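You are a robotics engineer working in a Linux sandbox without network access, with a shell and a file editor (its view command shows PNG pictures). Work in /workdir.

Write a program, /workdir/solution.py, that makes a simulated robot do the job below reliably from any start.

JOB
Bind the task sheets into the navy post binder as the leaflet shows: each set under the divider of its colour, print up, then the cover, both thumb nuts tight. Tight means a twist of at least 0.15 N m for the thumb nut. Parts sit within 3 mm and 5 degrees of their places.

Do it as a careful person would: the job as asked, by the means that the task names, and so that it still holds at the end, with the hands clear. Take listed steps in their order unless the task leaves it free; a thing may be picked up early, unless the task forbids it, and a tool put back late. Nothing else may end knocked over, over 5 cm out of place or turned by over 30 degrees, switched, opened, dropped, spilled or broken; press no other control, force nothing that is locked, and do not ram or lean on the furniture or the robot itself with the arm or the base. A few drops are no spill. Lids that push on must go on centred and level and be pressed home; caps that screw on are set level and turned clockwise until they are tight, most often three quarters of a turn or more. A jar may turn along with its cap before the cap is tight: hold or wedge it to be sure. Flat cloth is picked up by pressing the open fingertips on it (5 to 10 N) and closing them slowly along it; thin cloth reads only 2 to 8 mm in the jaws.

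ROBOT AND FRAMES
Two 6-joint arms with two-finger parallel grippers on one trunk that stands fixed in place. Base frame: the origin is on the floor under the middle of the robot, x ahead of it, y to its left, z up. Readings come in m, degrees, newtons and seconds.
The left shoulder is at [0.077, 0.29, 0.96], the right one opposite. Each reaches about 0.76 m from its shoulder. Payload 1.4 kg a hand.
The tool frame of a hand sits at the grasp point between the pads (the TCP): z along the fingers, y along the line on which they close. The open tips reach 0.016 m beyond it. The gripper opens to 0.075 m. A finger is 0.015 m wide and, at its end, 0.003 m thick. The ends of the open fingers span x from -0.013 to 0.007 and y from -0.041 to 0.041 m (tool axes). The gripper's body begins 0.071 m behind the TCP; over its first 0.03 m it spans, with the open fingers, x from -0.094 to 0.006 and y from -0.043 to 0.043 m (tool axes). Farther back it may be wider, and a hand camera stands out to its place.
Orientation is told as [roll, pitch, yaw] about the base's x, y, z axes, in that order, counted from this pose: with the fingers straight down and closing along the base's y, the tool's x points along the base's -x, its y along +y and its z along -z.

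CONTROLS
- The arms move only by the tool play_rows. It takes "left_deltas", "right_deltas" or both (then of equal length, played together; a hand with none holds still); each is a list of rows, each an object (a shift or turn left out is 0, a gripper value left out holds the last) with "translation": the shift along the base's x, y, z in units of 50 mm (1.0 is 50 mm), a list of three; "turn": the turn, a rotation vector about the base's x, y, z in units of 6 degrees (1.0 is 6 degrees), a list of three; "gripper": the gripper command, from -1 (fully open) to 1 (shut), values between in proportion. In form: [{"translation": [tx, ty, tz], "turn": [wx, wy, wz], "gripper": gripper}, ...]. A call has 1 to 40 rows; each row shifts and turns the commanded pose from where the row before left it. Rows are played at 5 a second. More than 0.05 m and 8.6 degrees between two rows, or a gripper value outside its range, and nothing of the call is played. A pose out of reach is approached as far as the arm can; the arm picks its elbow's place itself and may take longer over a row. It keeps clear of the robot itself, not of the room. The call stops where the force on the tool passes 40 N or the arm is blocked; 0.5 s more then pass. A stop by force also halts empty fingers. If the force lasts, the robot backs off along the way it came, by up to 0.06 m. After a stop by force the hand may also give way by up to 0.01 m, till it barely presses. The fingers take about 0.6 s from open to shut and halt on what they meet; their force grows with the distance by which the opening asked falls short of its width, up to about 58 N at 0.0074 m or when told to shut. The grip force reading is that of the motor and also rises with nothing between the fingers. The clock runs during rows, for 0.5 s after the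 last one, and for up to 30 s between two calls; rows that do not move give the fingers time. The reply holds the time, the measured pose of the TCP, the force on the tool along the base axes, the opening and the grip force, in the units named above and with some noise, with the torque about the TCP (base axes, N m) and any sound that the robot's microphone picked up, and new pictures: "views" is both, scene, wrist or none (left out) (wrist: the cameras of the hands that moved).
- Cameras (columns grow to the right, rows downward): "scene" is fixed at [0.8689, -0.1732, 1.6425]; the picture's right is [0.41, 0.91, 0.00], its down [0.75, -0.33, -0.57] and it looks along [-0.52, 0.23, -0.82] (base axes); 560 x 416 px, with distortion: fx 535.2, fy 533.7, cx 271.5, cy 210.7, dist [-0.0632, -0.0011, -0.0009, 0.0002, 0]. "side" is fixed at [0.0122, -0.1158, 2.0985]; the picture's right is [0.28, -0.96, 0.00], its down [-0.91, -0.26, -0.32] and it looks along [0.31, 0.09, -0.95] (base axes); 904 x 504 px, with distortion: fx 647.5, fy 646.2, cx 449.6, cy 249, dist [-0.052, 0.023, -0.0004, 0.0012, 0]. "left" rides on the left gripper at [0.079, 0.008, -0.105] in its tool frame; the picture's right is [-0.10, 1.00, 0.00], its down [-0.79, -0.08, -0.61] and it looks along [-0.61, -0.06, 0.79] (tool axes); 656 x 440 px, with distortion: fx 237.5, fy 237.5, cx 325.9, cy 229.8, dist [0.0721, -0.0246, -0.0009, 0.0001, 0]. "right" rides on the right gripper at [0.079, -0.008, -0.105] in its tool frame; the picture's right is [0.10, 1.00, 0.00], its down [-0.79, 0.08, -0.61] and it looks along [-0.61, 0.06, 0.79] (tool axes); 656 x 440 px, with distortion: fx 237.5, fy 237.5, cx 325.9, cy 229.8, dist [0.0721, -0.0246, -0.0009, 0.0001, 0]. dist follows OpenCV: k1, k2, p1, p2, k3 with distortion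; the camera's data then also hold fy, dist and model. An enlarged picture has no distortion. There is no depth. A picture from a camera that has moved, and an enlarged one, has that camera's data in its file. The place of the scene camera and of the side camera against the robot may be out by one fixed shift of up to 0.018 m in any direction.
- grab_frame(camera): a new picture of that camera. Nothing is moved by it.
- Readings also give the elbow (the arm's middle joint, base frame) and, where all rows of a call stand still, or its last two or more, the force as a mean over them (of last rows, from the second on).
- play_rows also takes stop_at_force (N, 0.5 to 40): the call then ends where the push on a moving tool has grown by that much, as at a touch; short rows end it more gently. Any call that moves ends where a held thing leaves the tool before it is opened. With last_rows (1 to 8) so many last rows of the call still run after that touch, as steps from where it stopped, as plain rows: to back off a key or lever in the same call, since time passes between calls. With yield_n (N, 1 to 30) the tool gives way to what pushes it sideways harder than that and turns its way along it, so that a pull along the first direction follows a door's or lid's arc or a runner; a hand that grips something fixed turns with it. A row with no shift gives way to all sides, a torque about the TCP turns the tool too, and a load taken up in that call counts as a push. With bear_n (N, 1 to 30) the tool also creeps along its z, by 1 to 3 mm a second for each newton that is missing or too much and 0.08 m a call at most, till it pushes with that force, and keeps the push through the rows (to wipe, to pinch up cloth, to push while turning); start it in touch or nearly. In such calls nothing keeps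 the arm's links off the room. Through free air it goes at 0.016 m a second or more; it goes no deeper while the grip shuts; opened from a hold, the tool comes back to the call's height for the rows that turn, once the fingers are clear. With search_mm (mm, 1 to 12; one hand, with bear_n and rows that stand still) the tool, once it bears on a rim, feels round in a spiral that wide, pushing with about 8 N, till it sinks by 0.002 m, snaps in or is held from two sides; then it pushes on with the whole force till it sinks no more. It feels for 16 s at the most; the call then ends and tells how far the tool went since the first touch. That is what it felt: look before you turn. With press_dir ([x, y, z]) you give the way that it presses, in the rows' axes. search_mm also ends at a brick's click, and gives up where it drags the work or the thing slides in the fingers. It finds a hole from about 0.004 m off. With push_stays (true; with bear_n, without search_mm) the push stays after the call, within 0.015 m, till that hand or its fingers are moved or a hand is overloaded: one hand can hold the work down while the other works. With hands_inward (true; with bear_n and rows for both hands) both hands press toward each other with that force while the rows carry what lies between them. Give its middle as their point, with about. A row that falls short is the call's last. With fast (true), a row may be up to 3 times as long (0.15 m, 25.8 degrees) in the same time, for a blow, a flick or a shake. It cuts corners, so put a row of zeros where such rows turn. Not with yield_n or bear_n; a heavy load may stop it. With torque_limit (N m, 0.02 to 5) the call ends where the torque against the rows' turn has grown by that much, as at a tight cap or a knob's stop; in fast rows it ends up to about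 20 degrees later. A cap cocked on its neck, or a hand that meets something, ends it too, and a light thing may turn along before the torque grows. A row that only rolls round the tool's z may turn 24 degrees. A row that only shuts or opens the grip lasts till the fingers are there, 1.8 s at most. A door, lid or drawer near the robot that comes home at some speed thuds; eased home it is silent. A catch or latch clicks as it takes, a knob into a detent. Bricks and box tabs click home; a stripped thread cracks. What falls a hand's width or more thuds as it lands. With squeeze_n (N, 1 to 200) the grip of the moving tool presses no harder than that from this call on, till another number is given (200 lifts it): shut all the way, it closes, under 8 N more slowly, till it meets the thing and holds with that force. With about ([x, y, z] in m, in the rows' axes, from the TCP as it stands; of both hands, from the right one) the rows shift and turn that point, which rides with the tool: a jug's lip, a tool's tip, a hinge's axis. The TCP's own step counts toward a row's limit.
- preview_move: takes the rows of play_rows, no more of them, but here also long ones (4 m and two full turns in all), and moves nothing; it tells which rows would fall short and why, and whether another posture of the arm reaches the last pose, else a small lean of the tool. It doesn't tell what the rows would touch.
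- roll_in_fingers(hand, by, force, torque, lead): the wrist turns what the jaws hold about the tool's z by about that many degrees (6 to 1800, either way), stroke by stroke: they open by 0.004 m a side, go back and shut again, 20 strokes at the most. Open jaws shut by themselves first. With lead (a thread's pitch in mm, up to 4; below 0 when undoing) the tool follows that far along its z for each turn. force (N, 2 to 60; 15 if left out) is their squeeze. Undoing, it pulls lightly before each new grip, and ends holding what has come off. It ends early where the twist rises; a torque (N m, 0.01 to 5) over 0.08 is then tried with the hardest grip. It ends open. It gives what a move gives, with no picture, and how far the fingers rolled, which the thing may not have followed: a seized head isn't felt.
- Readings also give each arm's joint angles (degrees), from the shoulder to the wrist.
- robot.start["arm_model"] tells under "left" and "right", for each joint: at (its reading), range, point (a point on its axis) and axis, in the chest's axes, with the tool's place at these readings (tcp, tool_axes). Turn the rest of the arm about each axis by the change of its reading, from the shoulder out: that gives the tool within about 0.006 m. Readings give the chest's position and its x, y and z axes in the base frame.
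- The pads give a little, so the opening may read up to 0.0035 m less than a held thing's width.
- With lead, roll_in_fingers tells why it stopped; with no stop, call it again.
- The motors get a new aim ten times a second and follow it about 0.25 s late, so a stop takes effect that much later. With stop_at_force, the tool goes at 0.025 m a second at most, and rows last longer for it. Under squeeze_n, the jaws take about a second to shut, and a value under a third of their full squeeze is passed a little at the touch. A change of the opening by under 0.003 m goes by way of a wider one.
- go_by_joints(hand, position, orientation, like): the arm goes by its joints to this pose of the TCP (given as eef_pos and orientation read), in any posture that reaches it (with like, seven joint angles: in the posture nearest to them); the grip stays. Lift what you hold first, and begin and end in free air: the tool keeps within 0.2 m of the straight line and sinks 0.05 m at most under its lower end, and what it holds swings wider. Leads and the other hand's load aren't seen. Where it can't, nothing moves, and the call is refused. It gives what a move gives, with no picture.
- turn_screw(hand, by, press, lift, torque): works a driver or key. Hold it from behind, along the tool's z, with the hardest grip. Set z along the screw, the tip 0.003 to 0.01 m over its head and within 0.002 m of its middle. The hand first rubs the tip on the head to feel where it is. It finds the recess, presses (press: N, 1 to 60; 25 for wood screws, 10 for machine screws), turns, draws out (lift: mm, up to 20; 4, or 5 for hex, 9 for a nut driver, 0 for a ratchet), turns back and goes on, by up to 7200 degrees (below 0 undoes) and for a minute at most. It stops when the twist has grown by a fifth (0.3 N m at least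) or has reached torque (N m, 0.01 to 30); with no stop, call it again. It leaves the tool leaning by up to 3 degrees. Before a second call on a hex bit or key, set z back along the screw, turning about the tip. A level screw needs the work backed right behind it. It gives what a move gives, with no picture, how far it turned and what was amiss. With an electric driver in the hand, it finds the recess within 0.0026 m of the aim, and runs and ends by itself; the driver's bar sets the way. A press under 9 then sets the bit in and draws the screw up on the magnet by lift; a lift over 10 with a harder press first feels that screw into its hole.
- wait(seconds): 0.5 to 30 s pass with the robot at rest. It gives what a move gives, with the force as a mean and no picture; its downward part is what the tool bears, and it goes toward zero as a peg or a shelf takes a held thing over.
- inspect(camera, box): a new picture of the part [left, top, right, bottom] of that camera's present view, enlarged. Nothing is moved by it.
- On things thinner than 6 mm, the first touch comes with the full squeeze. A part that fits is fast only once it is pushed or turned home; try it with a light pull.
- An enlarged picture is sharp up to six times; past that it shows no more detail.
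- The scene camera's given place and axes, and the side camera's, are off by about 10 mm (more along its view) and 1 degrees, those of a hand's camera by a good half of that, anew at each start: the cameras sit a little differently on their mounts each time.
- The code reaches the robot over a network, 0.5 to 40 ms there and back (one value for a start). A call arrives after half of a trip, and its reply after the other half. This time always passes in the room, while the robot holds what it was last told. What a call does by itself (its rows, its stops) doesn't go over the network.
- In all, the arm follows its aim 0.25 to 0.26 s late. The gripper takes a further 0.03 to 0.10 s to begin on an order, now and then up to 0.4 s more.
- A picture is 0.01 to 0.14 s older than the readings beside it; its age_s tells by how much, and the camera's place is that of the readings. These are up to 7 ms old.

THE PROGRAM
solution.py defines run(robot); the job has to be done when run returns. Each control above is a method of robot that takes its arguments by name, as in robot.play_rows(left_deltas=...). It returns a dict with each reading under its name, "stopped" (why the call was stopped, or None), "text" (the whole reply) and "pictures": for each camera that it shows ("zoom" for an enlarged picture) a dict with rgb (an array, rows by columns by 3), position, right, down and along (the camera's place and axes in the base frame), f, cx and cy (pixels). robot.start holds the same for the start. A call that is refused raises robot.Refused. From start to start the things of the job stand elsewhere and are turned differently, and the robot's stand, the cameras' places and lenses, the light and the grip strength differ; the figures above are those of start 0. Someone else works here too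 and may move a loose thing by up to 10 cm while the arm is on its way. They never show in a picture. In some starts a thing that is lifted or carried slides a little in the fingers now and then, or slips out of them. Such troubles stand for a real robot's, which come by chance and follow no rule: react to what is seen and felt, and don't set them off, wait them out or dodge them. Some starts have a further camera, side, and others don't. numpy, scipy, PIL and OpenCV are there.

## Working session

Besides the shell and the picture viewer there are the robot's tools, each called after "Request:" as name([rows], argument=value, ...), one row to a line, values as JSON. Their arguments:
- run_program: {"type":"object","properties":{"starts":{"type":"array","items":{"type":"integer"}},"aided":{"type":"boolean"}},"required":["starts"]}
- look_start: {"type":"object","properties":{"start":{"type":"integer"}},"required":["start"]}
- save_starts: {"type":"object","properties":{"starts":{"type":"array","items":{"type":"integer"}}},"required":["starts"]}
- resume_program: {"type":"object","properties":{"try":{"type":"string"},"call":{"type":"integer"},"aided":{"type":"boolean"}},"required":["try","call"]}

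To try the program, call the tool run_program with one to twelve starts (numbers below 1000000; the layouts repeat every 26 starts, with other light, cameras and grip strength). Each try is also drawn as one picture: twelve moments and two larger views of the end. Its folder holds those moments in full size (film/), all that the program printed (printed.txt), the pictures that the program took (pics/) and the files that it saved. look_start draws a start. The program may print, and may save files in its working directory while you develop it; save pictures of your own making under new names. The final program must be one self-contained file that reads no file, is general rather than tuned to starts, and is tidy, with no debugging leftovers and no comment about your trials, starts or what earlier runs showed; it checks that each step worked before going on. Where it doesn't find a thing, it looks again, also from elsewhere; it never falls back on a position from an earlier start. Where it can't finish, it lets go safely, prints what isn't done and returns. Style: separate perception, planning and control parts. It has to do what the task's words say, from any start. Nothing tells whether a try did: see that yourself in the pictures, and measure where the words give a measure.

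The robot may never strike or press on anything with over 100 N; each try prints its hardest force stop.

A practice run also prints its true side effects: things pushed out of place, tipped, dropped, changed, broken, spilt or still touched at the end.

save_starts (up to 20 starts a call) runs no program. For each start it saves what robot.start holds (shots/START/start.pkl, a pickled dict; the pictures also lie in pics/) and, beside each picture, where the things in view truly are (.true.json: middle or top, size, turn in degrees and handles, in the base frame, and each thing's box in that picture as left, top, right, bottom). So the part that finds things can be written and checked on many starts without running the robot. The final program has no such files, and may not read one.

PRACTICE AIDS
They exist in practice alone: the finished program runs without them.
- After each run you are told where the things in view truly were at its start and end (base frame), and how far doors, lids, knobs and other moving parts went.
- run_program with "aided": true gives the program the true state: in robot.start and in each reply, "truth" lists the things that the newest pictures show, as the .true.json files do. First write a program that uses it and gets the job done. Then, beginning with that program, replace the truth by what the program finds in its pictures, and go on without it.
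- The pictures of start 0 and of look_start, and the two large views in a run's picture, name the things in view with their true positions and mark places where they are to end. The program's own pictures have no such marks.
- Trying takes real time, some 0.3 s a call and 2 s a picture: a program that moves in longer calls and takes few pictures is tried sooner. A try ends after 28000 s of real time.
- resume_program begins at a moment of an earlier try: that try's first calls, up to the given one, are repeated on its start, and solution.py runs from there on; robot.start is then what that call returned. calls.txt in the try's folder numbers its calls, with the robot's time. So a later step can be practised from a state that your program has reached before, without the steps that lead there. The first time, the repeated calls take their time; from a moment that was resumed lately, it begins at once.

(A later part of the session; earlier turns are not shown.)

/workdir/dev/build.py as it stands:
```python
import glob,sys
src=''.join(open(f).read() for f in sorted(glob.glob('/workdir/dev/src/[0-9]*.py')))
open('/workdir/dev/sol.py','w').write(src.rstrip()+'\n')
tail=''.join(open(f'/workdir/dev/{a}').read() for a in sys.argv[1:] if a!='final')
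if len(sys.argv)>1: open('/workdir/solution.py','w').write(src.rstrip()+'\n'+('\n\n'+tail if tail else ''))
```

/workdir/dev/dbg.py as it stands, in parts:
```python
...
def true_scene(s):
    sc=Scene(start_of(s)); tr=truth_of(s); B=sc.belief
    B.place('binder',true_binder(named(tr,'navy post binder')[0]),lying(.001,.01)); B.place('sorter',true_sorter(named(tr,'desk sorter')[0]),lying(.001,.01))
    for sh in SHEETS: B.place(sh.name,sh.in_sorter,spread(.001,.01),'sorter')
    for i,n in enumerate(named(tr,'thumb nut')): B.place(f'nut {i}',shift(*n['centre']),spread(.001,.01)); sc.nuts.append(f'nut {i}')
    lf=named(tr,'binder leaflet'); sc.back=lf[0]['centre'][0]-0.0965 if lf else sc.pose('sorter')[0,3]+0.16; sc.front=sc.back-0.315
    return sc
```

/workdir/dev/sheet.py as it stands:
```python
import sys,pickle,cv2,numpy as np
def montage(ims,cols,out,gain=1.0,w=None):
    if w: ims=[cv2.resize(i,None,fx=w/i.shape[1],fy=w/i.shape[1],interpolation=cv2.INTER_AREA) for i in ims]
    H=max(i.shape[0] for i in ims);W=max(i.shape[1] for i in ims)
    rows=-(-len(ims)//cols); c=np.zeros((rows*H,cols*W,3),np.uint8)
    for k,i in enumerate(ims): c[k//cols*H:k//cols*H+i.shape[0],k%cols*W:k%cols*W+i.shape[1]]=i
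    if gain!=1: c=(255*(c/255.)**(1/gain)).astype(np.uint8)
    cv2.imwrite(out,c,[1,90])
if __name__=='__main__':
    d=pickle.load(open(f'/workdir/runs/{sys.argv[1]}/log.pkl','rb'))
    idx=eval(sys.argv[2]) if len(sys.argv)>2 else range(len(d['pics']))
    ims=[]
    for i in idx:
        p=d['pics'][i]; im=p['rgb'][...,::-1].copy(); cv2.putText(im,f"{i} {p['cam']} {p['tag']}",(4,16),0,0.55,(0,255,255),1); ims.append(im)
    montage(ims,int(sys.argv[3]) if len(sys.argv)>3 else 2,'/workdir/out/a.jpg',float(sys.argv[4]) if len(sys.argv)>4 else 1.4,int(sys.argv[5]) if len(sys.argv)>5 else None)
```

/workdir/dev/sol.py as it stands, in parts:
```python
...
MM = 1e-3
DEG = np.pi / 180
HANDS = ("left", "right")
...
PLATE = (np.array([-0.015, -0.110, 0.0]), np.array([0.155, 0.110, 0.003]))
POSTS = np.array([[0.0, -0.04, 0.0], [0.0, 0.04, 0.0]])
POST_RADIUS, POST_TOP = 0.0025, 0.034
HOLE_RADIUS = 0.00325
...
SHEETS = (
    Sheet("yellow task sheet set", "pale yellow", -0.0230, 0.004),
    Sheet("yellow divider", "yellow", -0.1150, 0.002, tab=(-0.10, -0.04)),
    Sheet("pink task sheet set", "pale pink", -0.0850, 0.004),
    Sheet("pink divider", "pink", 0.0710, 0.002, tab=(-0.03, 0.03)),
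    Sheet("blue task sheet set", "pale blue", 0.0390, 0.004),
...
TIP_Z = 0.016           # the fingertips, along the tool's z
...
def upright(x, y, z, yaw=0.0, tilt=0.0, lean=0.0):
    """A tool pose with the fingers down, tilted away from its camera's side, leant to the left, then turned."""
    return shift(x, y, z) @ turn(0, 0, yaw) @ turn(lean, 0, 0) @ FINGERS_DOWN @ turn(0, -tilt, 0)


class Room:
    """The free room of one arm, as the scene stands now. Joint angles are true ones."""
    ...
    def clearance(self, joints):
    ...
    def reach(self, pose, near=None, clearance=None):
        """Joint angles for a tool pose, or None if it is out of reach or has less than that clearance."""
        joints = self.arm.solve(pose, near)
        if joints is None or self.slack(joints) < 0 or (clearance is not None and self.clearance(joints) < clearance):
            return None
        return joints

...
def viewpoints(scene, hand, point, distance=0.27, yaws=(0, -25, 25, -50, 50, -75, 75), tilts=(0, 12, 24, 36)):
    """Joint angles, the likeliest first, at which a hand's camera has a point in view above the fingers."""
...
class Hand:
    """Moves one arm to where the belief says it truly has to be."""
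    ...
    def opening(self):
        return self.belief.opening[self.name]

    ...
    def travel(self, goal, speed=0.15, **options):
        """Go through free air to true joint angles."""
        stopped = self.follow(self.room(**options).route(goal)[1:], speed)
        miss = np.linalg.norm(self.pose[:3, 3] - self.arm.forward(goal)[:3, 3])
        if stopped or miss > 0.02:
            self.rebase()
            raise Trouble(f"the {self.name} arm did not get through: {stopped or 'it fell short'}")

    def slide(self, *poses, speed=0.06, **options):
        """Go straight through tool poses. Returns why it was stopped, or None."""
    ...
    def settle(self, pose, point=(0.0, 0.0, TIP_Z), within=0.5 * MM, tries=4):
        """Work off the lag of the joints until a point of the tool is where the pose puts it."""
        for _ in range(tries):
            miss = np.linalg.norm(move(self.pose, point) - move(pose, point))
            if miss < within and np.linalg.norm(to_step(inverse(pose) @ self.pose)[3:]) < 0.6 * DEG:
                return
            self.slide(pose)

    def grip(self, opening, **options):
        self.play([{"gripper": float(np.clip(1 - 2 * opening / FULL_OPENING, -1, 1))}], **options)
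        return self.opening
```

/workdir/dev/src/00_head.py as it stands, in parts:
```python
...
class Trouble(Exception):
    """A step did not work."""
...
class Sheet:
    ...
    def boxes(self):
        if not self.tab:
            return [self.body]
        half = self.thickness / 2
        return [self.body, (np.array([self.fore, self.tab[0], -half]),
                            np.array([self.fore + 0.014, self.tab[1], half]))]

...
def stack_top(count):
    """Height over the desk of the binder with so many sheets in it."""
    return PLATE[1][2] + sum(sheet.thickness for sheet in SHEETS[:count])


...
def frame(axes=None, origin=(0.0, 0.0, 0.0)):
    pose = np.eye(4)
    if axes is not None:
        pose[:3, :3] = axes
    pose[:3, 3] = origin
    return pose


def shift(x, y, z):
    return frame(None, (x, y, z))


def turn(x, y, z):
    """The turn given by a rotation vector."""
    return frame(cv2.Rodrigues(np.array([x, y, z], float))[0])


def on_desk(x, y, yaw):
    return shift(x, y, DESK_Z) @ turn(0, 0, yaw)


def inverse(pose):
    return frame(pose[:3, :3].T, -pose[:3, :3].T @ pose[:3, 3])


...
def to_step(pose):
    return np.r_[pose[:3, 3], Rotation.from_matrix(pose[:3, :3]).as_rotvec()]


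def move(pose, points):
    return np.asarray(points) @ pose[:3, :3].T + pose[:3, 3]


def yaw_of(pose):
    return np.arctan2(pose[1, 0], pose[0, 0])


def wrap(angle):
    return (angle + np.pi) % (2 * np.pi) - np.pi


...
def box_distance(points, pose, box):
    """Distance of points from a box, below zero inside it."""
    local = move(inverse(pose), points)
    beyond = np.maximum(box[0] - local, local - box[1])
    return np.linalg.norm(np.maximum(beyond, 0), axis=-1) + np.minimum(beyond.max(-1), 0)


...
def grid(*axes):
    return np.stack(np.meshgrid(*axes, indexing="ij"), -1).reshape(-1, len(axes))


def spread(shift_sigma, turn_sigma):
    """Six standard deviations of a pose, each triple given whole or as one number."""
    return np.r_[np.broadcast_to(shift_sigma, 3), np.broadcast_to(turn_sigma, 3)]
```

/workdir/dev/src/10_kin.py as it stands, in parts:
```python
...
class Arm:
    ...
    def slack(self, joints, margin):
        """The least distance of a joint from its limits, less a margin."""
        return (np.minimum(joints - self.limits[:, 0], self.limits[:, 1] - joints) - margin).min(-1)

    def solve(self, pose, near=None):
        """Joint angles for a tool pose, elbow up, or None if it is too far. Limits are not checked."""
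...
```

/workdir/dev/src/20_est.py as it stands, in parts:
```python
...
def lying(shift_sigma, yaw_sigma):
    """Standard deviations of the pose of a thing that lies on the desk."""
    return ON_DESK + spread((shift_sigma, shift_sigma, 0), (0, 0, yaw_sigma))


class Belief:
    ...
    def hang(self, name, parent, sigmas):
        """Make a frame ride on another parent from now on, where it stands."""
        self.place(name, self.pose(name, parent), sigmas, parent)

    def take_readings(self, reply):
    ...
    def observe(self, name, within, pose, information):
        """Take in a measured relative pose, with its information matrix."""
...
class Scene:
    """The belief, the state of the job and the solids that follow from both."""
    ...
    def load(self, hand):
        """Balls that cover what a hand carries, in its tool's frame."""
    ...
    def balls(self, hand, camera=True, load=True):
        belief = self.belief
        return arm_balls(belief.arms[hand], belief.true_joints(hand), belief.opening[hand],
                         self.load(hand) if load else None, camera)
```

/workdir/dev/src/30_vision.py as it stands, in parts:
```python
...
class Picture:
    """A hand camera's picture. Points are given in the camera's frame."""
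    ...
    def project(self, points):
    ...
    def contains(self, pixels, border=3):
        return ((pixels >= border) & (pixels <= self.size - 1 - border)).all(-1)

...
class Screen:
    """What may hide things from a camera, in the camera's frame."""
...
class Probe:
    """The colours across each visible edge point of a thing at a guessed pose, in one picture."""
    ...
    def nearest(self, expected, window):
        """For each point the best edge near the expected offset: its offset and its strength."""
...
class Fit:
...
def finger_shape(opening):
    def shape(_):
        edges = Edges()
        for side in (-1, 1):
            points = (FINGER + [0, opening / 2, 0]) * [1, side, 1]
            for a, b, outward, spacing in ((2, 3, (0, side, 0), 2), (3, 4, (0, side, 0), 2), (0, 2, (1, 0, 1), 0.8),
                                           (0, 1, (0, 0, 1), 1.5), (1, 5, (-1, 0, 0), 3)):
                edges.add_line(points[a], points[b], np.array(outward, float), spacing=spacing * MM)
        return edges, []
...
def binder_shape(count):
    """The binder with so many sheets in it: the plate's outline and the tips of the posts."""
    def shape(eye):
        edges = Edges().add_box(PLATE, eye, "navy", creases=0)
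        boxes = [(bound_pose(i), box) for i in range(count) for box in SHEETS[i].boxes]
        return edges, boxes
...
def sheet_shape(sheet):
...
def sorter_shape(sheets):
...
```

```bash
cd /workdir/dev/src; cat > 45_eyes.py <<'E'
class Eyes:
    """Takes the hand cameras' pictures and brings what they show into the belief."""

    def __init__(self, robot, scene):
        self.robot, self.scene, self.belief = robot, scene, scene.belief
        self.wood = dict.fromkeys(HANDS, (0.08, -0.33))

    def picture(self, hand):
        reply = self.robot.grab_frame(camera=hand)
        if f"{hand}_eef_pos" in reply:
            self.belief.take_readings(reply)
        return Picture(reply["pictures"][hand], self.wood[hand])

    def enlarged(self, hand, picture, points):
        """An enlarged picture of points in the camera's frame, or None if they are out of view."""
        pixels = picture.project(points)
        middle, half = (pixels.max(0) + pixels.min(0)) / 2, (pixels.max(0) - pixels.min(0)) / 2
        half = picture.size / 2 * np.clip((2.15 * half / picture.size).max(), 1 / 6, 0.8)
        if points[:, 2].min() < 0.02 or not picture.contains(middle, 0):
            return None
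        middle = np.clip(middle, half, picture.size - half)
        box = np.rint(np.r_[middle - half, middle + half]).astype(int).tolist()
        return Picture(self.robot.inspect(camera=hand, box=box)["pictures"]["zoom"], self.wood[hand])

    def screen(self, hand, without=()):
        back = inverse(self.scene.pose(f"{hand} camera"))
        solids = self.scene.solids(without=("desk", "rear", "unseen", *without))
        solids += [(self.scene.pose(name), box) for name in self.scene.held.values()
                   if name and name not in without for box in self.scene.boxes(name)]
        centres, radii = map(np.concatenate, zip(*(self.scene.balls(h, camera=h != hand, load=False) for h in HANDS)))
        return Screen([(back @ pose, box) for pose, box in solids], move(back, centres), radii + 2 * MM)

    def measure(self, hand, name, shape, picture=None, details=(), without=(), share=0.6, count=40):
        """Fit a thing where it is expected. Details are sets of its points to enlarge. Tells if it was there."""
        camera = f"{hand} camera"
        picture = picture or self.picture(hand)
        guess, doubt = self.scene.pose(name, camera), 2 * self.belief.doubt(name, camera)
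        screen = Screen([], np.zeros((0, 3)), np.zeros(0)) if name == hand else self.screen(hand, (name, *without))
        fit = fit_shape([picture], shape, guess, doubt, screen)
        if details:
            if fit.share >= share and fit.count >= count:
                guess, doubt = fit.pose, np.linalg.inv(np.linalg.inv(doubt) + fit.information / 16)
            pictures = [self.enlarged(hand, picture, move(guess, points)) for points in details]
            fit = fit_shape([picture] + [p for p in pictures if p], shape, guess, doubt, screen)
        seen = fit.share >= share and fit.count >= count
        if seen:
            self.belief.observe(name, camera, fit.pose, fit.information)
        return seen

    def fingers(self, hand, picture=None):
        """Learn from the open fingers how the camera sits on its hand."""
        tips = grid([-0.02, 0.01], [-0.045, 0.045], [-0.015, 0.02])
        return self.measure(hand, hand, finger_shape(self.belief.opening[hand]), picture, [tips], share=0.75)

    def sorter(self, hand, picture=None):
        sheets = self.scene.filed
        return self.measure(hand, "sorter", sorter_shape(sheets), picture, without=[s.name for s in sheets],
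                            share=0.55, count=100)

    def binder(self, hand, picture=None, close=False):
        details = [grid([-0.02, 0.04], [-0.115, 0.115], [0, POST_TOP])] if close else ()
        return self.measure(hand, "binder", binder_shape(self.scene.bound), picture, details, count=80)

    def sheet(self, hand, sheet, picture=None, close=False):
        details = [grid([-0.02, 0.02], [-0.06, 0.06], [0.0])] if close else ()
        return self.measure(hand, sheet.name, sheet_shape(sheet), picture, details, count=80)


E
cat > 55_task.py <<'E'
PLATE_MIDDLE = shift(*(PLATE[0] + PLATE[1]) / 2 * [1, 1, 0])
SHEET_OPENING = 0.016
SHEET_PITCH = 8 * DEG      # the fore edge rides higher than the holes, for the gripper's body to clear the desk


def sheet_grasp(sheet, tilt=30 * DEG, along=-0.04, depth=0.006):
    """The tool's pose in a sheet's frame: on the fore edge, pointing at the sheet's middle."""
    square = frame(np.array([[0.0, 0.0, -1.0], [-1.0, 0.0, 0.0], [0.0, 1.0, 0.0]]))
    return shift(sheet.fore - depth, along, 0) @ square @ turn(0, -tilt, 0)


def over_posts(height, back=0.0):
    """A carried sheet's pose in the binder's frame, with its holes so high over the desk."""
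    return shift(back, 0, height) @ turn(0, -SHEET_PITCH, 0)


def filing_ease(room, binder):
    """Below zero if the right arm cannot lay sheets into a binder that stands so."""
    ease, joints = np.inf, None
    for sheet, height, back in ((SHEETS[0], 0.028, 0), (SHEETS[-1], 0.028, 0.05), (SHEETS[0], 0.07, 0.04)):
        joints = room.arm.solve(binder @ over_posts(height, back) @ sheet_grasp(sheet), joints)
        if joints is None:
            return -1.0
        ease = min(ease, room.slack(joints) / (10 * DEG), (room.clearance(joints) - 0.008) / 0.025)
    return ease


def filing_room(scene):
    room = Room(scene, "right", without=("desk", "binder"), opening=0.01, alone=True)
    room.load = None
    return room


def plate_gap(scene, middles):
    """For poses of the plate's middle: its least distance from the things on the desk and from the desk's edge."""
    half = (PLATE[1] - PLATE[0]) / 2
    rim = np.array([p for p in grid(np.linspace(-1, 1, 12), np.linspace(-1, 1, 15), [1.0]) if np.abs(p[:2]).max() == 1])
    points = np.array([move(pose, rim * half) for pose in middles])
    gaps = [box_distance(points, *solid).min(1) for solid in scene.solids(without=("desk", "binder"))]
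    return np.min(gaps + [np.array([pose[0, 3] for pose in middles]) - scene.front - 0.08], 0)


def binder_way(scene):
    """Poses along which the binder's middle gets to a place that suits the right arm."""
    start, room = scene.pose("binder") @ PLATE_MIDDLE, filing_room(scene)
    middle = (scene.front + scene.back) / 2
    places = []
    for x, y, yaw in grid(middle + np.array([-0.04, -0.02, 0, 0.02]), np.arange(0.26, 0.47, 0.04),
                          np.arange(-120, -59, 15) * DEG):
        place = on_desk(x, y, yaw)
        ease = min(filing_ease(room, place @ inverse(PLATE_MIDDLE)), (plate_gap(scene, [place])[0] - 0.01) / 0.02, 1)
        places.append((ease - 0.1 * abs(wrap(yaw - yaw_of(start))) - abs(x - middle) - 0.5 * abs(y - 0.38), place))
    ease, goal = max(places, key=lambda pair: pair[0])
    ways = []
    for x, y, laps in grid(middle + np.array([-0.05, -0.025, 0]), np.arange(0.2, 0.47, 0.05), [0, 1]):
        angle = wrap(yaw_of(goal) - yaw_of(start))
        angle -= laps * np.sign(angle) * 2 * np.pi
        for early, late in ((0, 1), (0.5, 0.5), (0, 0.5)):
            stops = np.array([[*start[:2, 3], 0], [x, y, early * angle], [x, y, late * angle], [*goal[:2, 3], angle]])
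            steps = [a + (b - a) * share for a, b in zip(stops, stops[1:])
                     for share in np.linspace(0, 1, int(np.linalg.norm((b - a) * [1, 1, 0.12]) / 0.015) + 2)[1:]]
            way = [on_desk(sx, sy, yaw_of(start) + yaw) for sx, sy, yaw in steps]
            ways.append((len(way) + 400 * np.maximum(0, 0.012 - plate_gap(scene, way)).sum(), way))
    return min(ways, key=lambda pair: pair[0])[1]


POST_OPENING = 0.026


def post_stroke(scene, way):
    """The grasp of a post, in the binder's frame, that gets farthest along a way, and how many steps it gets."""
    room, binder = Room(scene, "left", without=("desk", "binder"), opening=POST_OPENING), scene.pose("binder")
    best = (0, 0, None)
    for post, yaw, tilt in itertools.product(POSTS, np.arange(-120, 121, 20) * DEG, np.array([0, 15, 30]) * DEG):
        height = min(stack_top(scene.bound) + 0.008 + 0.008 * np.sin(tilt), POST_TOP - 0.006)
        pose = upright(*move(binder, post + [0, 0, height]), yaw, tilt) @ shift(0, 0, -TIP_Z)
        joints = room.reach(pose, clearance=0.008)
        if joints is None or room.reach(shift(0, 0, 0.07) @ pose, joints, 0.008) is None:
            continue
        grasp, path = inverse(binder) @ pose, []
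        for middle in way:
            joints = room.reach(middle @ inverse(PLATE_MIDDLE) @ grasp, joints)
            if joints is None:
                break
            path.append(joints)
        if path:
            gaps = room.clearance(np.array(path))
            steps = int(np.argmax(np.r_[gaps < 0.008, True]))
            merit = steps - tilt / (10 * DEG) + min(1, room.slack(np.array(path)).min() / (10 * DEG))
            if steps and (best[2] is None or merit > best[0]):
                best = (merit, steps, grasp)
    return best[2], best[1]


E
cat > 70_job.py <<'E'
# =============================================================================================
# The job
# =============================================================================================

REST = {"left": upright(0.30, 0.58, 1.03, tilt=15 * DEG), "right": upright(0.28, -0.42, 1.03, tilt=15 * DEG)}


class Job:
    def __init__(self, robot):
        self.scene = Scene(robot.start)
        self.belief = self.scene.belief
        self.eyes = Eyes(robot, self.scene)
        self.hands = {name: Hand(robot, self.scene, name) for name in HANDS}
        self.left, self.right = self.hands["left"], self.hands["right"]

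    def rest(self, hand):
        hand.travel(hand.room().reach(REST[hand.name]))

    def look_at(self, hand, point, **options):
        for joints in itertools.islice(viewpoints(self.scene, hand.name, point, **options), 3):
            try:
                return hand.travel(joints)
            except Trouble:
                continue
        raise Trouble(f"the {hand.name} camera has no place to look from")

    def go_to(self, hand, pose, **options):
        joints = hand.room(**options).reach(pose)
        if joints is None:
            raise Trouble(f"a pose is out of the {hand.name} arm's reach")
        hand.travel(joints, **options)

    def turn_binder(self):
        hand, scene = self.left, self.scene
        way = binder_way(scene)
        for _ in range(6):
            grasp, steps = post_stroke(scene, way)
            if grasp is None:
                raise Trouble("the posts are out of reach")
            hand.grip(POST_OPENING)
            self.go_to(hand, shift(0, 0, 0.07) @ scene.pose("binder") @ grasp)
            self.eyes.binder("left")
            hand.slide(shift(0, 0, 0.035) @ scene.pose("binder") @ grasp)
            self.eyes.binder("left")
            hand.slide(scene.pose("binder") @ grasp)
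            hand.settle(scene.pose("binder") @ grasp, within=1 * MM)
            print("post", hand.grip(0, squeeze_n=200), steps, len(way))
            stopped = hand.slide(*[shift(0, 0, 1.5 * MM) @ middle @ inverse(PLATE_MIDDLE) @ grasp for middle in way[:steps]], speed=0.1)
            self.belief.place("binder", way[steps - 1] @ inverse(PLATE_MIDDLE), lying(0.008, 6 * DEG))
            hand.grip(POST_OPENING)
            hand.slide(shift(0, 0, 0.07) @ hand.pose)
            self.look_at(hand, (scene.pose("binder") @ PLATE_MIDDLE)[:3, 3])
            print("seen", stopped, self.eyes.binder("left"))
            way = way[steps:]
            if not way:
                return

    def take_sheet(self, sheet):
        hand, scene = self.right, self.scene
        grasp = sheet_grasp(sheet)
        hand.grip(SHEET_OPENING)
        self.go_to(hand, shift(0, 0, 0.075) @ scene.pose(sheet.name) @ grasp)
        self.eyes.sorter("right")
        hand.slide(shift(0, 0, 0.03) @ scene.pose(sheet.name) @ grasp)
        picture = self.eyes.picture("right")
        self.eyes.sorter("right", picture)
        self.eyes.sheet("right", sheet, picture)
        hand.slide(scene.pose(sheet.name) @ grasp)
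        hand.settle(scene.pose(sheet.name) @ grasp, within=1 * MM)
        print("sheet", hand.grip(0, squeeze_n=200), hand.reply["right_grip_force"])
        self.belief.hang(sheet.name, "right", spread((2 * MM, 2 * MM, 1 * MM), (2 * DEG, 2 * DEG, 2 * DEG)))
        scene.held["right"] = sheet.name
        scene.filed.remove(sheet)
        hand.slide(shift(0, 0, 0.07) @ hand.pose)
        self.eyes.picture("right")
        hand.slide(shift(0, 0, 0.12) @ hand.pose, speed=0.12)


E
cd ..; cat > hook.py <<'E'
# ---- development only ----
import sys, os, pickle, time
sys.path.insert(0, '/workdir/dev')
np.set_printoptions(linewidth=200, suppress=True, precision=2)
def fmt(T): s = to_step(T); return np.r_[s[:3] * 1e3, s[3:] / DEG].round(1)
LOG = dict(n=0, fits=[], truth={})
def overlay(pic, shape, pose, screen):
    im = (255 * (pic.rgb[..., ::-1] / 255.) ** (1 / 1.3)).astype(np.uint8).copy()
    p = Probe(pic, shape, pose, screen, 6)
    if p.count:
        f, s = p.nearest(np.zeros(p.count), 1.2)
        for u, ff, ss in zip(p.pixels, f, s):
            cv2.circle(im, tuple((u * 16).astype(int)), 9, (0, 255, 0) if abs(ff) < 1.2 and ss > 0.06 else (0, 0, 255), -1, cv2.LINE_AA, 4)
    return im
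_fit, _measure = fit_shape, Eyes.measure
def fit_shape(pictures, shape, guess, cov, screen, *a, **k):
    f = _fit(pictures, shape, guess, cov, screen, *a, **k); LOG['last'] = (pictures, shape, guess, cov, screen, f); LOG.setdefault('first', (guess, cov)); return f
def measure(self, hand, name, *a, **k):
    LOG.pop('first', None); before = self.scene.pose(name, hand + ' camera')
    seen = _measure(self, hand, name, *a, **k); pictures, shape, guess, cov, screen, f = LOG['last']; n = LOG['n'] = LOG['n'] + 1
    if os.environ.get('V', VERBOSE) or not seen: print(f'  m{n} {hand} {name}: {bool(seen)} {f.share:.2f} {f.count} d', fmt(inverse(before) @ f.pose))
    os.makedirs('m', exist_ok=True)
    cv2.imwrite(f'm/{n}.jpg', np.hstack([overlay(p, shape, f.pose, screen) for p in pictures]), [1, 88])
    pickle.dump(dict(hand=hand, name=name, pics=[dict(rgb=p.rgb.astype(np.uint8), f=p.focal[0], fy=p.focal[1], cx=p.centre[0], cy=p.centre[1], dist=p.distortion) for p in pictures], wood=pictures[0].wood,
                     guess=LOG['first'][0], cov=LOG['first'][1], screen=(screen.boxes, screen.centres, screen.radii), pose=f.pose, seen=seen, share=f.share, bound=self.scene.bound, filed=[s.name for s in self.scene.filed],
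                     camera=self.scene.pose(hand + ' camera'), opening=self.belief.opening[hand]), open(f'm/{n}.pkl', 'wb'))
    return seen
Eyes.measure = measure
class Spy:
    def __init__(s, robot): s.robot = robot; s.start = robot.start; s.Refused = robot.Refused; s.n = 0; s.note(robot.start)
    def note(s, r):
        for t in r.get('truth') or []: LOG['truth'].setdefault(t['name'], []).append(t)
    def __getattr__(s, k):
        def call(**a):
            r = getattr(s.robot, k)(**a); s.n += 1; s.note(r)
            if r.get('stopped'): print('  STOP', s.n, k, r['stopped'][:200])
            if 'sound' in r and r['sound']: print('  SOUND', s.n, r['sound'])
            return r
        return call
def true_binder(t): return on_desk(*t['centre'][:2], t['yaw'] * DEG) @ inverse(PLATE_MIDDLE)
def true_sorter(t): return on_desk(*t['centre'][:2], (t['yaw'] + 90) * DEG)
def tr(name): t = LOG['truth'][name][-1]; return t['centre'], t['yaw'], t['tilt']
def snapshot(job, name):
    pickle.dump((job.scene.__dict__ | {'belief': None, 'filed': [s.name for s in job.scene.filed]}, job.belief.__dict__ | {'arms': None}, job.eyes.wood, {h: (x.command, x.friction) for h, x in job.hands.items()}, job.eyes.robot.n, {k: v for k, v in job.eyes.robot.start.items()}), open(name + '.snap', 'wb')); print('snap', name, 'call', job.eyes.robot.n)
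def restore(robot, path):
    sc, b, wood, hands, n, start = pickle.load(open(path, 'rb')); robot.start = start; robot.n = n; job = Job(robot)
    job.belief.__dict__.update({k: v for k, v in b.items() if k != 'arms'}); job.scene.__dict__.update({k: v for k, v in sc.items() if k != 'belief'}); job.scene.filed = [s for s in SHEETS if s.name in sc['filed']]; job.eyes.wood = wood
    for h, (c, f) in hands.items(): job.hands[h].command, job.hands[h].friction = c, f
    return job
def cheat_survey(job):
    T = LOG['truth']; B = job.belief; sc = job.scene
    B.place('binder', true_binder(T['navy post binder'][-1]), lying(.01, .03)); B.place('sorter', true_sorter(T['desk sorter'][-1]), lying(.01, .03))
    for sh in SHEETS: B.place(sh.name, sh.in_sorter, spread((.5 * MM, 1 * MM, 1 * MM), (.1 * DEG, .7 * DEG, .1 * DEG)), 'sorter')
    for i, c in enumerate({tuple(t['centre']) for t in T['thumb nut']}): B.place(f'nut {i}', shift(*c), spread(.003, .1)); sc.nuts.append(f'nut {i}')
    sc.back = T['binder leaflet'][-1]['centre'][0] - 0.0965 if 'binder leaflet' in T else sc.pose('sorter')[0, 3] + .16; sc.front = sc.back - .315
    for h in HANDS: job.eyes.fingers(h); job.eyes.sorter(h)
    job.eyes.binder('left')
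    for yaw in (-40, 40): job.look_at(job.left, (sc.pose('binder') @ PLATE_MIDDLE)[:3, 3], yaws=(yaw, yaw / 2, 0)); p = job.eyes.picture('left'); job.eyes.binder('left', p, True); job.eyes.sorter('left', p)
    job.eyes.fingers('left', p)
    for yaw in (0, 40): job.look_at(job.right, sc.pose('sorter')[:3, 3] + [0, -.05, .1], yaws=(yaw, yaw / 2, 0)); p = job.eyes.picture('right'); job.eyes.sorter('right', p)
    job.eyes.fingers('right', p)
    print('binder', fmt(inverse(true_binder(T['navy post binder'][-1])) @ sc.pose('binder')), 'sorter', fmt(inverse(true_sorter(T['desk sorter'][-1])) @ sc.pose('sorter')))
VERBOSE = '1'
E
cat > e1.py <<'E'
def run(robot):
    job = Job(Spy(robot)); sc = job.scene
    cheat_survey(job)
    job.rest(job.right)
    job.turn_binder(); print(tr('navy post binder'), fmt(sc.pose('binder') @ PLATE_MIDDLE))
    job.rest(job.left)
    snapshot(job, 'turned')
    sh = SHEETS[0]
    job.take_sheet(sh)
    job.go_to(job.right, sc.pose('binder') @ over_posts(0.06, 0.035) @ sheet_grasp(sh))
    job.eyes.picture('right')
    job.look_at(job.left, move(sc.pose('binder'), [0.02, 0, 0.04]))
    p = job.eyes.picture('left'); job.eyes.binder('left', p, True); job.eyes.sheet('left', sh, p, True)
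    print('in hand', fmt(sc.pose(sh.name, 'right') @ sheet_grasp(sh)), tr(sh.name), job.right.opening)
    snapshot(job, 'staged')
E
cd ..; python3 dev/build.py hook.py e1.py; cat > dev/t.py <<'E'
from dbg import *
import time
for s in range(0,26,3):
    sc=true_scene(s); t=time.time(); way=binder_way(sc); t1=time.time(); g,n=post_stroke(sc,way)
    print(s,fmt(sc.pose('binder')@PLATE_MIDDLE)[[0,1,5]],fmt(way[-1])[[0,1,5]],round(filing_ease(filing_room(sc),way[-1]@inverse(PLATE_MIDDLE)),2),(plate_gap(sc,way).min()*1e3).round(),len(way),n,round(t1-t,1),round(time.time()-t1,1))
E
export OMP_NUM_THREADS=1 OPENBLAS_NUM_THREADS=1; python3 dev/t.py
```

```text
0 [425. 195.  83.] [406. 420. -90.] 1.04 27.0 30 30 1.5 0.8
3 [427. 250.  60.] [406. 420. -90.] 1.03 21.0 26 26 1.2 0.6
6 [407. 198. 168.] [ 439.5  380.  -105. ] 1.26 28.0 20 20 1.0 0.6
9 [416. 250. 126.] [ 426.  380. -105.] 0.92 28.0 22 22 1.0 0.6
12 [ 460.  259. -165.] [ 446.  380. -105.] 1.22 42.0 14 14 1.1 0.3
15 [ 470.  106. -106.] [ 452.5  380.  -105. ] 1.2 33.0 20 20 1.2 1.0
18 [489. 169.  13.] [467. 380. -90.] 1.07 19.0 22 22 1.3 0.9
21 [471. 121. -56.] [472.5 380.  -90. ] 1.03 20.0 19 19 1.6 0.9
24 [ 427.  241. -124.] [406. 380. -90.] 1.18 24.0 12 12 1.5 0.5
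```

Request:
run_program(starts=[2], aided=true)

```text
start 2: the program crashed; ended at 0 s after 2 calls; force stops 0; side effects: none; picture: runs/007_start2/film.png
truly, at the start (base frame, m): navy post binder middle [0.424, 0.223, 0.767], turned 160.0 degrees; yellow task sheet set middle [0.413, -0.12, 0.83], turned -75.0 degrees; yellow divider middle [0.414, -0.212, 0.837], turned 90.0 degrees; pink task sheet set middle [0.413, -0.182, 0.83], turned -75.0 degrees; pink divider middle [0.413, -0.026, 0.837], turned 90.0 degrees; blue task sheet set middle [0.413, -0.058, 0.83], turned -75.0 degrees; blue divider middle [0.413, -0.15, 0.837], turned 90.0 degrees; navy binder cover middle [0.413, -0.089, 0.841], turned -76.0 degrees; thumb nut middle [0.497, 0.005, 0.763], turned -168.0 degrees; thumb nut middle [0.345, -0.268, 0.757], turned 48.0 degrees; desk sorter middle [0.413, -0.097, 0.776], turned -90.0 degrees; binder leaflet middle [0.672, 0.172, 0.883], turned -90.0 degrees; highlighter cap middle [0.559, -0.361, 0.759], turned 178.0 degrees; glue stick cap middle [0.59, -0.14, 0.831], turned -90.0 degrees; highlighter middle [0.562, -0.313, 0.759], turned 177.0 degrees; glue stick middle [0.59, -0.14, 0.793], turned -90.0 degrees
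truly, at the end (base frame, m): navy post binder middle [0.424, 0.223, 0.767], turned 160.0 degrees; yellow task sheet set middle [0.413, -0.12, 0.83], turned -75.0 degrees; yellow divider middle [0.414, -0.212, 0.837], turned 90.0 degrees; pink task sheet set middle [0.413, -0.182, 0.83], turned -75.0 degrees; pink divider middle [0.413, -0.026, 0.837], turned 90.0 degrees; blue task sheet set middle [0.413, -0.058, 0.83], turned -75.0 degrees; blue divider middle [0.413, -0.15, 0.837], turned 90.0 degrees; navy binder cover middle [0.413, -0.089, 0.841], turned -76.0 degrees; thumb nut middle [0.497, 0.005, 0.763], turned -168.0 degrees; thumb nut middle [0.345, -0.268, 0.757], turned 48.0 degrees; desk sorter middle [0.413, -0.097, 0.776], turned -90.0 degrees; binder leaflet middle [0.672, 0.172, 0.883], turned -90.0 degrees; highlighter cap middle [0.559, -0.361, 0.759], turned 178.0 degrees; glue stick cap middle [0.59, -0.14, 0.831], turned -90.0 degrees; highlighter middle [0.562, -0.313, 0.759], turned 177.0 degrees; glue stick middle [0.59, -0.14, 0.793], turned -90.0 degrees
  m1 left left: True 0.94 220 d [ 9.   0.   0.1 -0.2 -0.   0.5]
Traceback (most recent call last):
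  File "solution.py", line 1321, in run
    cheat_survey(job)
    ~~~~~~~~~~~~^^^^^
  File "solution.py", line 1311, in cheat_survey
    for h in HANDS: job.eyes.fingers(h); job.eyes.sorter(h)
                    ~~~~~~~~~~~~~~~~^^^
  File "solution.py", line 848, in fingers
    return self.measure(hand, hand, finger_shape(self.belief.opening[hand]), picture, [tips], share=0.75)
           ~~~~~~~~~~~~^^^^^^^^^^^^^^^^^^^^^^^^^^^^^^^^^^^^^^^^^^^^^^^^^^^^^^^^^^^^^^^^^^^^^^^^^^^^^^^^^^
  File "solution.py", line 1278, in measure
    cv2.imwrite(f'm/{n}.jpg', np.hstack([overlay(p, shape, f.pose, screen) for p in pictures]), [1, 88])
                              ~~~~~~~~~^^^^^^^^^^^^^^^^^^^^^^^^^^^^^^^^^^^^^^^^^^^^^^^^^^^^^^^
ValueError: all the input array dimensions except for the concatenation axis must match exactly, but along dimension 0, the array at index 0 has size 440 and the array at index 1 has size 444
```

```bash
cd /workdir; sed -i "s/np.hstack(\[overlay(p, shape, f.pose, screen) for p in pictures\])/np.hstack([np.pad(overlay(p, shape, f.pose, screen), ((0, 80), (0, 0), (0, 0)))[:440] for p in pictures])/" dev/hook.py; python3 dev/build.py hook.py e1.py; wc -l solution.py
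```

```text
1333 solution.py
```

Request:
run_program(starts=[2], aided=true)

```text
start 2: the program ran to its end; ended at 91 s after 58 calls; force stops 0; side effects: binder admin set is still touched; picture: runs/008_start2/film.png
truly, at the start (base frame, m): navy post binder middle [0.424, 0.223, 0.767], turned 160.0 degrees; yellow task sheet set middle [0.413, -0.12, 0.83], turned -75.0 degrees; yellow divider middle [0.414, -0.212, 0.837], turned 90.0 degrees; pink task sheet set middle [0.413, -0.182, 0.83], turned -75.0 degrees; pink divider middle [0.413, -0.026, 0.837], turned 90.0 degrees; blue task sheet set middle [0.413, -0.058, 0.83], turned -75.0 degrees; blue divider middle [0.413, -0.15, 0.837], turned 90.0 degrees; navy binder cover middle [0.413, -0.089, 0.841], turned -76.0 degrees; thumb nut middle [0.497, 0.005, 0.763], turned -168.0 degrees; thumb nut middle [0.345, -0.268, 0.757], turned 48.0 degrees; desk sorter middle [0.413, -0.097, 0.776], turned -90.0 degrees; binder leaflet middle [0.672, 0.172, 0.883], turned -90.0 degrees; highlighter cap middle [0.559, -0.361, 0.759], turned 178.0 degrees; glue stick cap middle [0.59, -0.14, 0.831], turned -90.0 degrees; highlighter middle [0.562, -0.313, 0.759], turned 177.0 degrees; glue stick middle [0.59, -0.14, 0.793], turned -90.0 degrees
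truly, at the end (base frame, m): navy post binder middle [0.396, 0.423, 0.767], turned -90.0 degrees; yellow task sheet set middle [0.397, 0.394, 0.811], turned -91.0 degrees; yellow divider middle [0.414, -0.212, 0.837], turned 90.0 degrees; pink task sheet set middle [0.413, -0.182, 0.83], turned -75.0 degrees; pink divider middle [0.413, -0.026, 0.837], turned 90.0 degrees; blue task sheet set middle [0.413, -0.058, 0.83], turned -75.0 degrees; blue divider middle [0.413, -0.15, 0.837], turned 90.0 degrees; navy binder cover middle [0.413, -0.089, 0.841], turned -77.0 degrees; thumb nut middle [0.497, 0.005, 0.763], turned -168.0 degrees; thumb nut middle [0.345, -0.268, 0.757], turned 48.0 degrees; binder leaflet middle [0.672, 0.172, 0.883], turned -90.0 degrees; desk sorter middle [0.413, -0.097, 0.776], turned -90.0 degrees
truly, parts that move: stapler arm turns from 0 (shut) to 9 (open) degrees: -0 at the start, -0 to -0 on the way, -0 at the end
  m1 left left: True 0.95 220 d [ 9.   0.1  0.1 -0.2 -0.   0.5]
  m2 left sorter: True 0.83 1786 d [-7.4 -0.8 -7.   0.1  0.8 -0.7]
  m3 right right: True 0.90 221 d [-2.9  2.8  8.3 -0.2  0.3  0.2]
  m4 right sorter: True 0.90 1928 d [-1.  -5.2 -5.9 -1.  -1.2  1.6]
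  m5 left binder: True 0.99 266 d [-1.5 -0.8  2.4 -0.4 -0.1 -0.6]
  m6 left binder: True 0.99 399 d [ 2.1 -1.9 -0.5 -0.3 -0.1 -0. ]
  m7 left sorter: True 0.90 571 d [ 0.3 -0.6 -1.9  0.6 -0.1  0. ]
  m8 left binder: True 1.00 464 d [ 2.  -1.7 -0.3 -0.1 -0.3  0.2]
  m9 left sorter: False 0.75 75 d [-0.7  0.3  1.  -0.2  0.  -0.1]
  m10 left left: True 0.91 220 d [ 0.  -0.  -0.   0.  -0.  -0.1]
  m11 right sorter: True 0.81 2204 d [-4.2  4.6 -1.6  0.7  0.6 -0.2]
  m12 right sorter: True 0.85 1616 d [-0.6  2.8  0.5  0.1 -0.  -0. ]
  m13 right right: True 0.88 221 d [-0.  -0.   0.1  0.   0.1 -0.1]
binder [-2.7  3.2  0.1  0.  -0.  -0.7] sorter [-2.8 -4.4 -0.1 -0.1  0.  -0.5]
  m14 left binder: True 0.99 151 d [ 0.1 -1.3 -0.4 -0.4 -0.  -0. ]
  m15 left binder: True 0.98 150 d [ 0.9 -0.1 -0.5 -0.1 -0.2  0. ]
post 0.0042 23 23
  m16 left binder: True 1.00 234 d [-1.6  2.6  0.6 -0.2  0.4 -1.6]
seen None True
([0.396, 0.423, 0.767], -90.0, 0) [399.2 420.5 750.   -0.    0.  -91.6]
snap turned call 38
  m17 right sorter: True 0.81 1615 d [-1.8  1.3 -0.2  0.5  0.2 -0.1]
  m18 right sorter: True 0.73 1582 d [-0.3  0.4  0.2  0.   0.1  0.1]
  m19 right yellow task sheet set: True 0.97 238 d [ 0.2 -0.5 -0.4 -0.1 -0.1  0. ]
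sheet 0.004 60.2
  m20 left binder: True 0.99 308 d [-3.4 -2.8  0.1 -0.2  0.4  0.4]
  m21 left yellow task sheet set: True 0.99 435 d [-0.6 -1.8 -2.2  0.3  0.4  0.3]
in hand [-0.4 -1.7  0.1 -0.5  0.   0.4] ([0.397, 0.394, 0.811], -91.0, 9) 0.004
snap staged call 58
```

```bash
cd /workdir; cat > dev/m.py <<'E'
import sys,glob; from dbg import *
run=glob.glob(f'/workdir/runs/{sys.argv[1]}*')[0]
ims=[cv2.imread(f'{run}/m/{n}.jpg') for n in sys.argv[2:]]
tiles=[]
for n,im in zip(sys.argv[2:],ims):
    cv2.putText(im,n,(4,18),0,0.6,(0,255,255),2)
    k=max(1,round(im.shape[1]/656)); w=im.shape[1]//k; tiles+=[im[:,i*w:(i+1)*w] for i in range(k)]
montage(tiles,2 if len(tiles)<5 else 3,'/workdir/out/a.jpg',1,656 if len(tiles)<5 else 520)
E
python3 dev/m.py 008 20 21; grep -n "" runs/008_start2/calls.txt | tail -5 | cut -c1-200
```

```text
54:54 88.3 s grab_frame
55:55 90.3 s play_rows
56:56 90.4 s grab_frame
57:57 90.5 s inspect
58:58 90.9 s inspect
```

View /workdir/out/a.jpg

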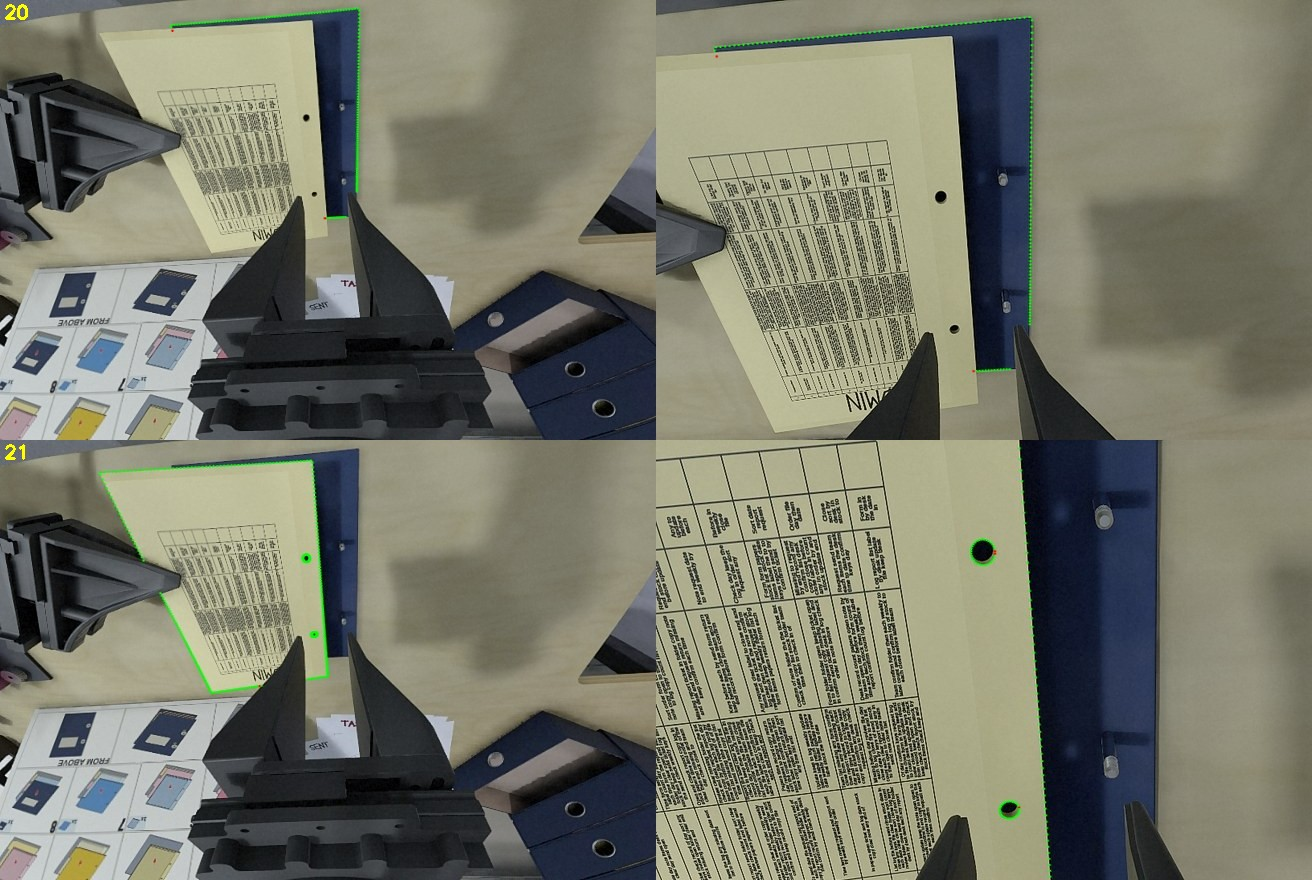

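```bash
cd /workdir; cat >> dev/dbg.py <<'E'
def load_m(run,n):
    d=pickle.load(open(glob.glob(f'/workdir/runs/{run}*')[0]+f'/m/{n}.pkl','rb')); d['P']=[Picture(p,d['wood']) for p in d['pics']]; d['S']=Screen(*d['screen']); return d
def crop(pic,pose,centre,rad,pts=None,size=380,gain=1.5):
    c=pic.project(move(pose,np.array(centre,float))); r=rad*pic.focal[0]/move(pose,np.array(centre,float))[2]; k=size/2/r
    M=np.array([[k,0,size/2-k*c[0]],[0,k,size/2-k*c[1]]]); im=cv2.warpAffine((255*(pic.rgb[...,::-1]/255.)**(1/gain)).astype(np.uint8),M,(size,size),flags=cv2.INTER_CUBIC)
    if pts is not None:
        for u in pic.project(move(pose,pts)): cv2.circle(im,tuple(((M@np.r_[u,1])*16).astype(int)),14,(0,0,255),-1,cv2.LINE_AA,4)
    return im
def ring(c,r,n=24): a=np.arange(n)*2*np.pi/n; return np.array(c)+r*np.c_[np.cos(a),np.sin(a),0*a]
E
cat > dev/t.py <<'E'
from dbg import *
ims=[]
for n in (6,8,20):
    d=load_m('008',n)
    for p in POSTS: ims.append(crop(d['P'][1],d['pose'],p+[0,0,.02],0.018,np.vstack([ring(p+[0,0,z],POST_RADIUS,8) for z in (.003,POST_TOP)])))
d=load_m('008',21)
for p in POSTS: ims.append(crop(d['P'][1],d['pose'],p,0.008,np.vstack([ring(p+[0,0,z],HOLE_RADIUS,12) for z in (.002,)])))
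montage(ims,4,'/workdir/out/a.jpg')
E
python3 dev/t.py
```

```text
(no output)
```

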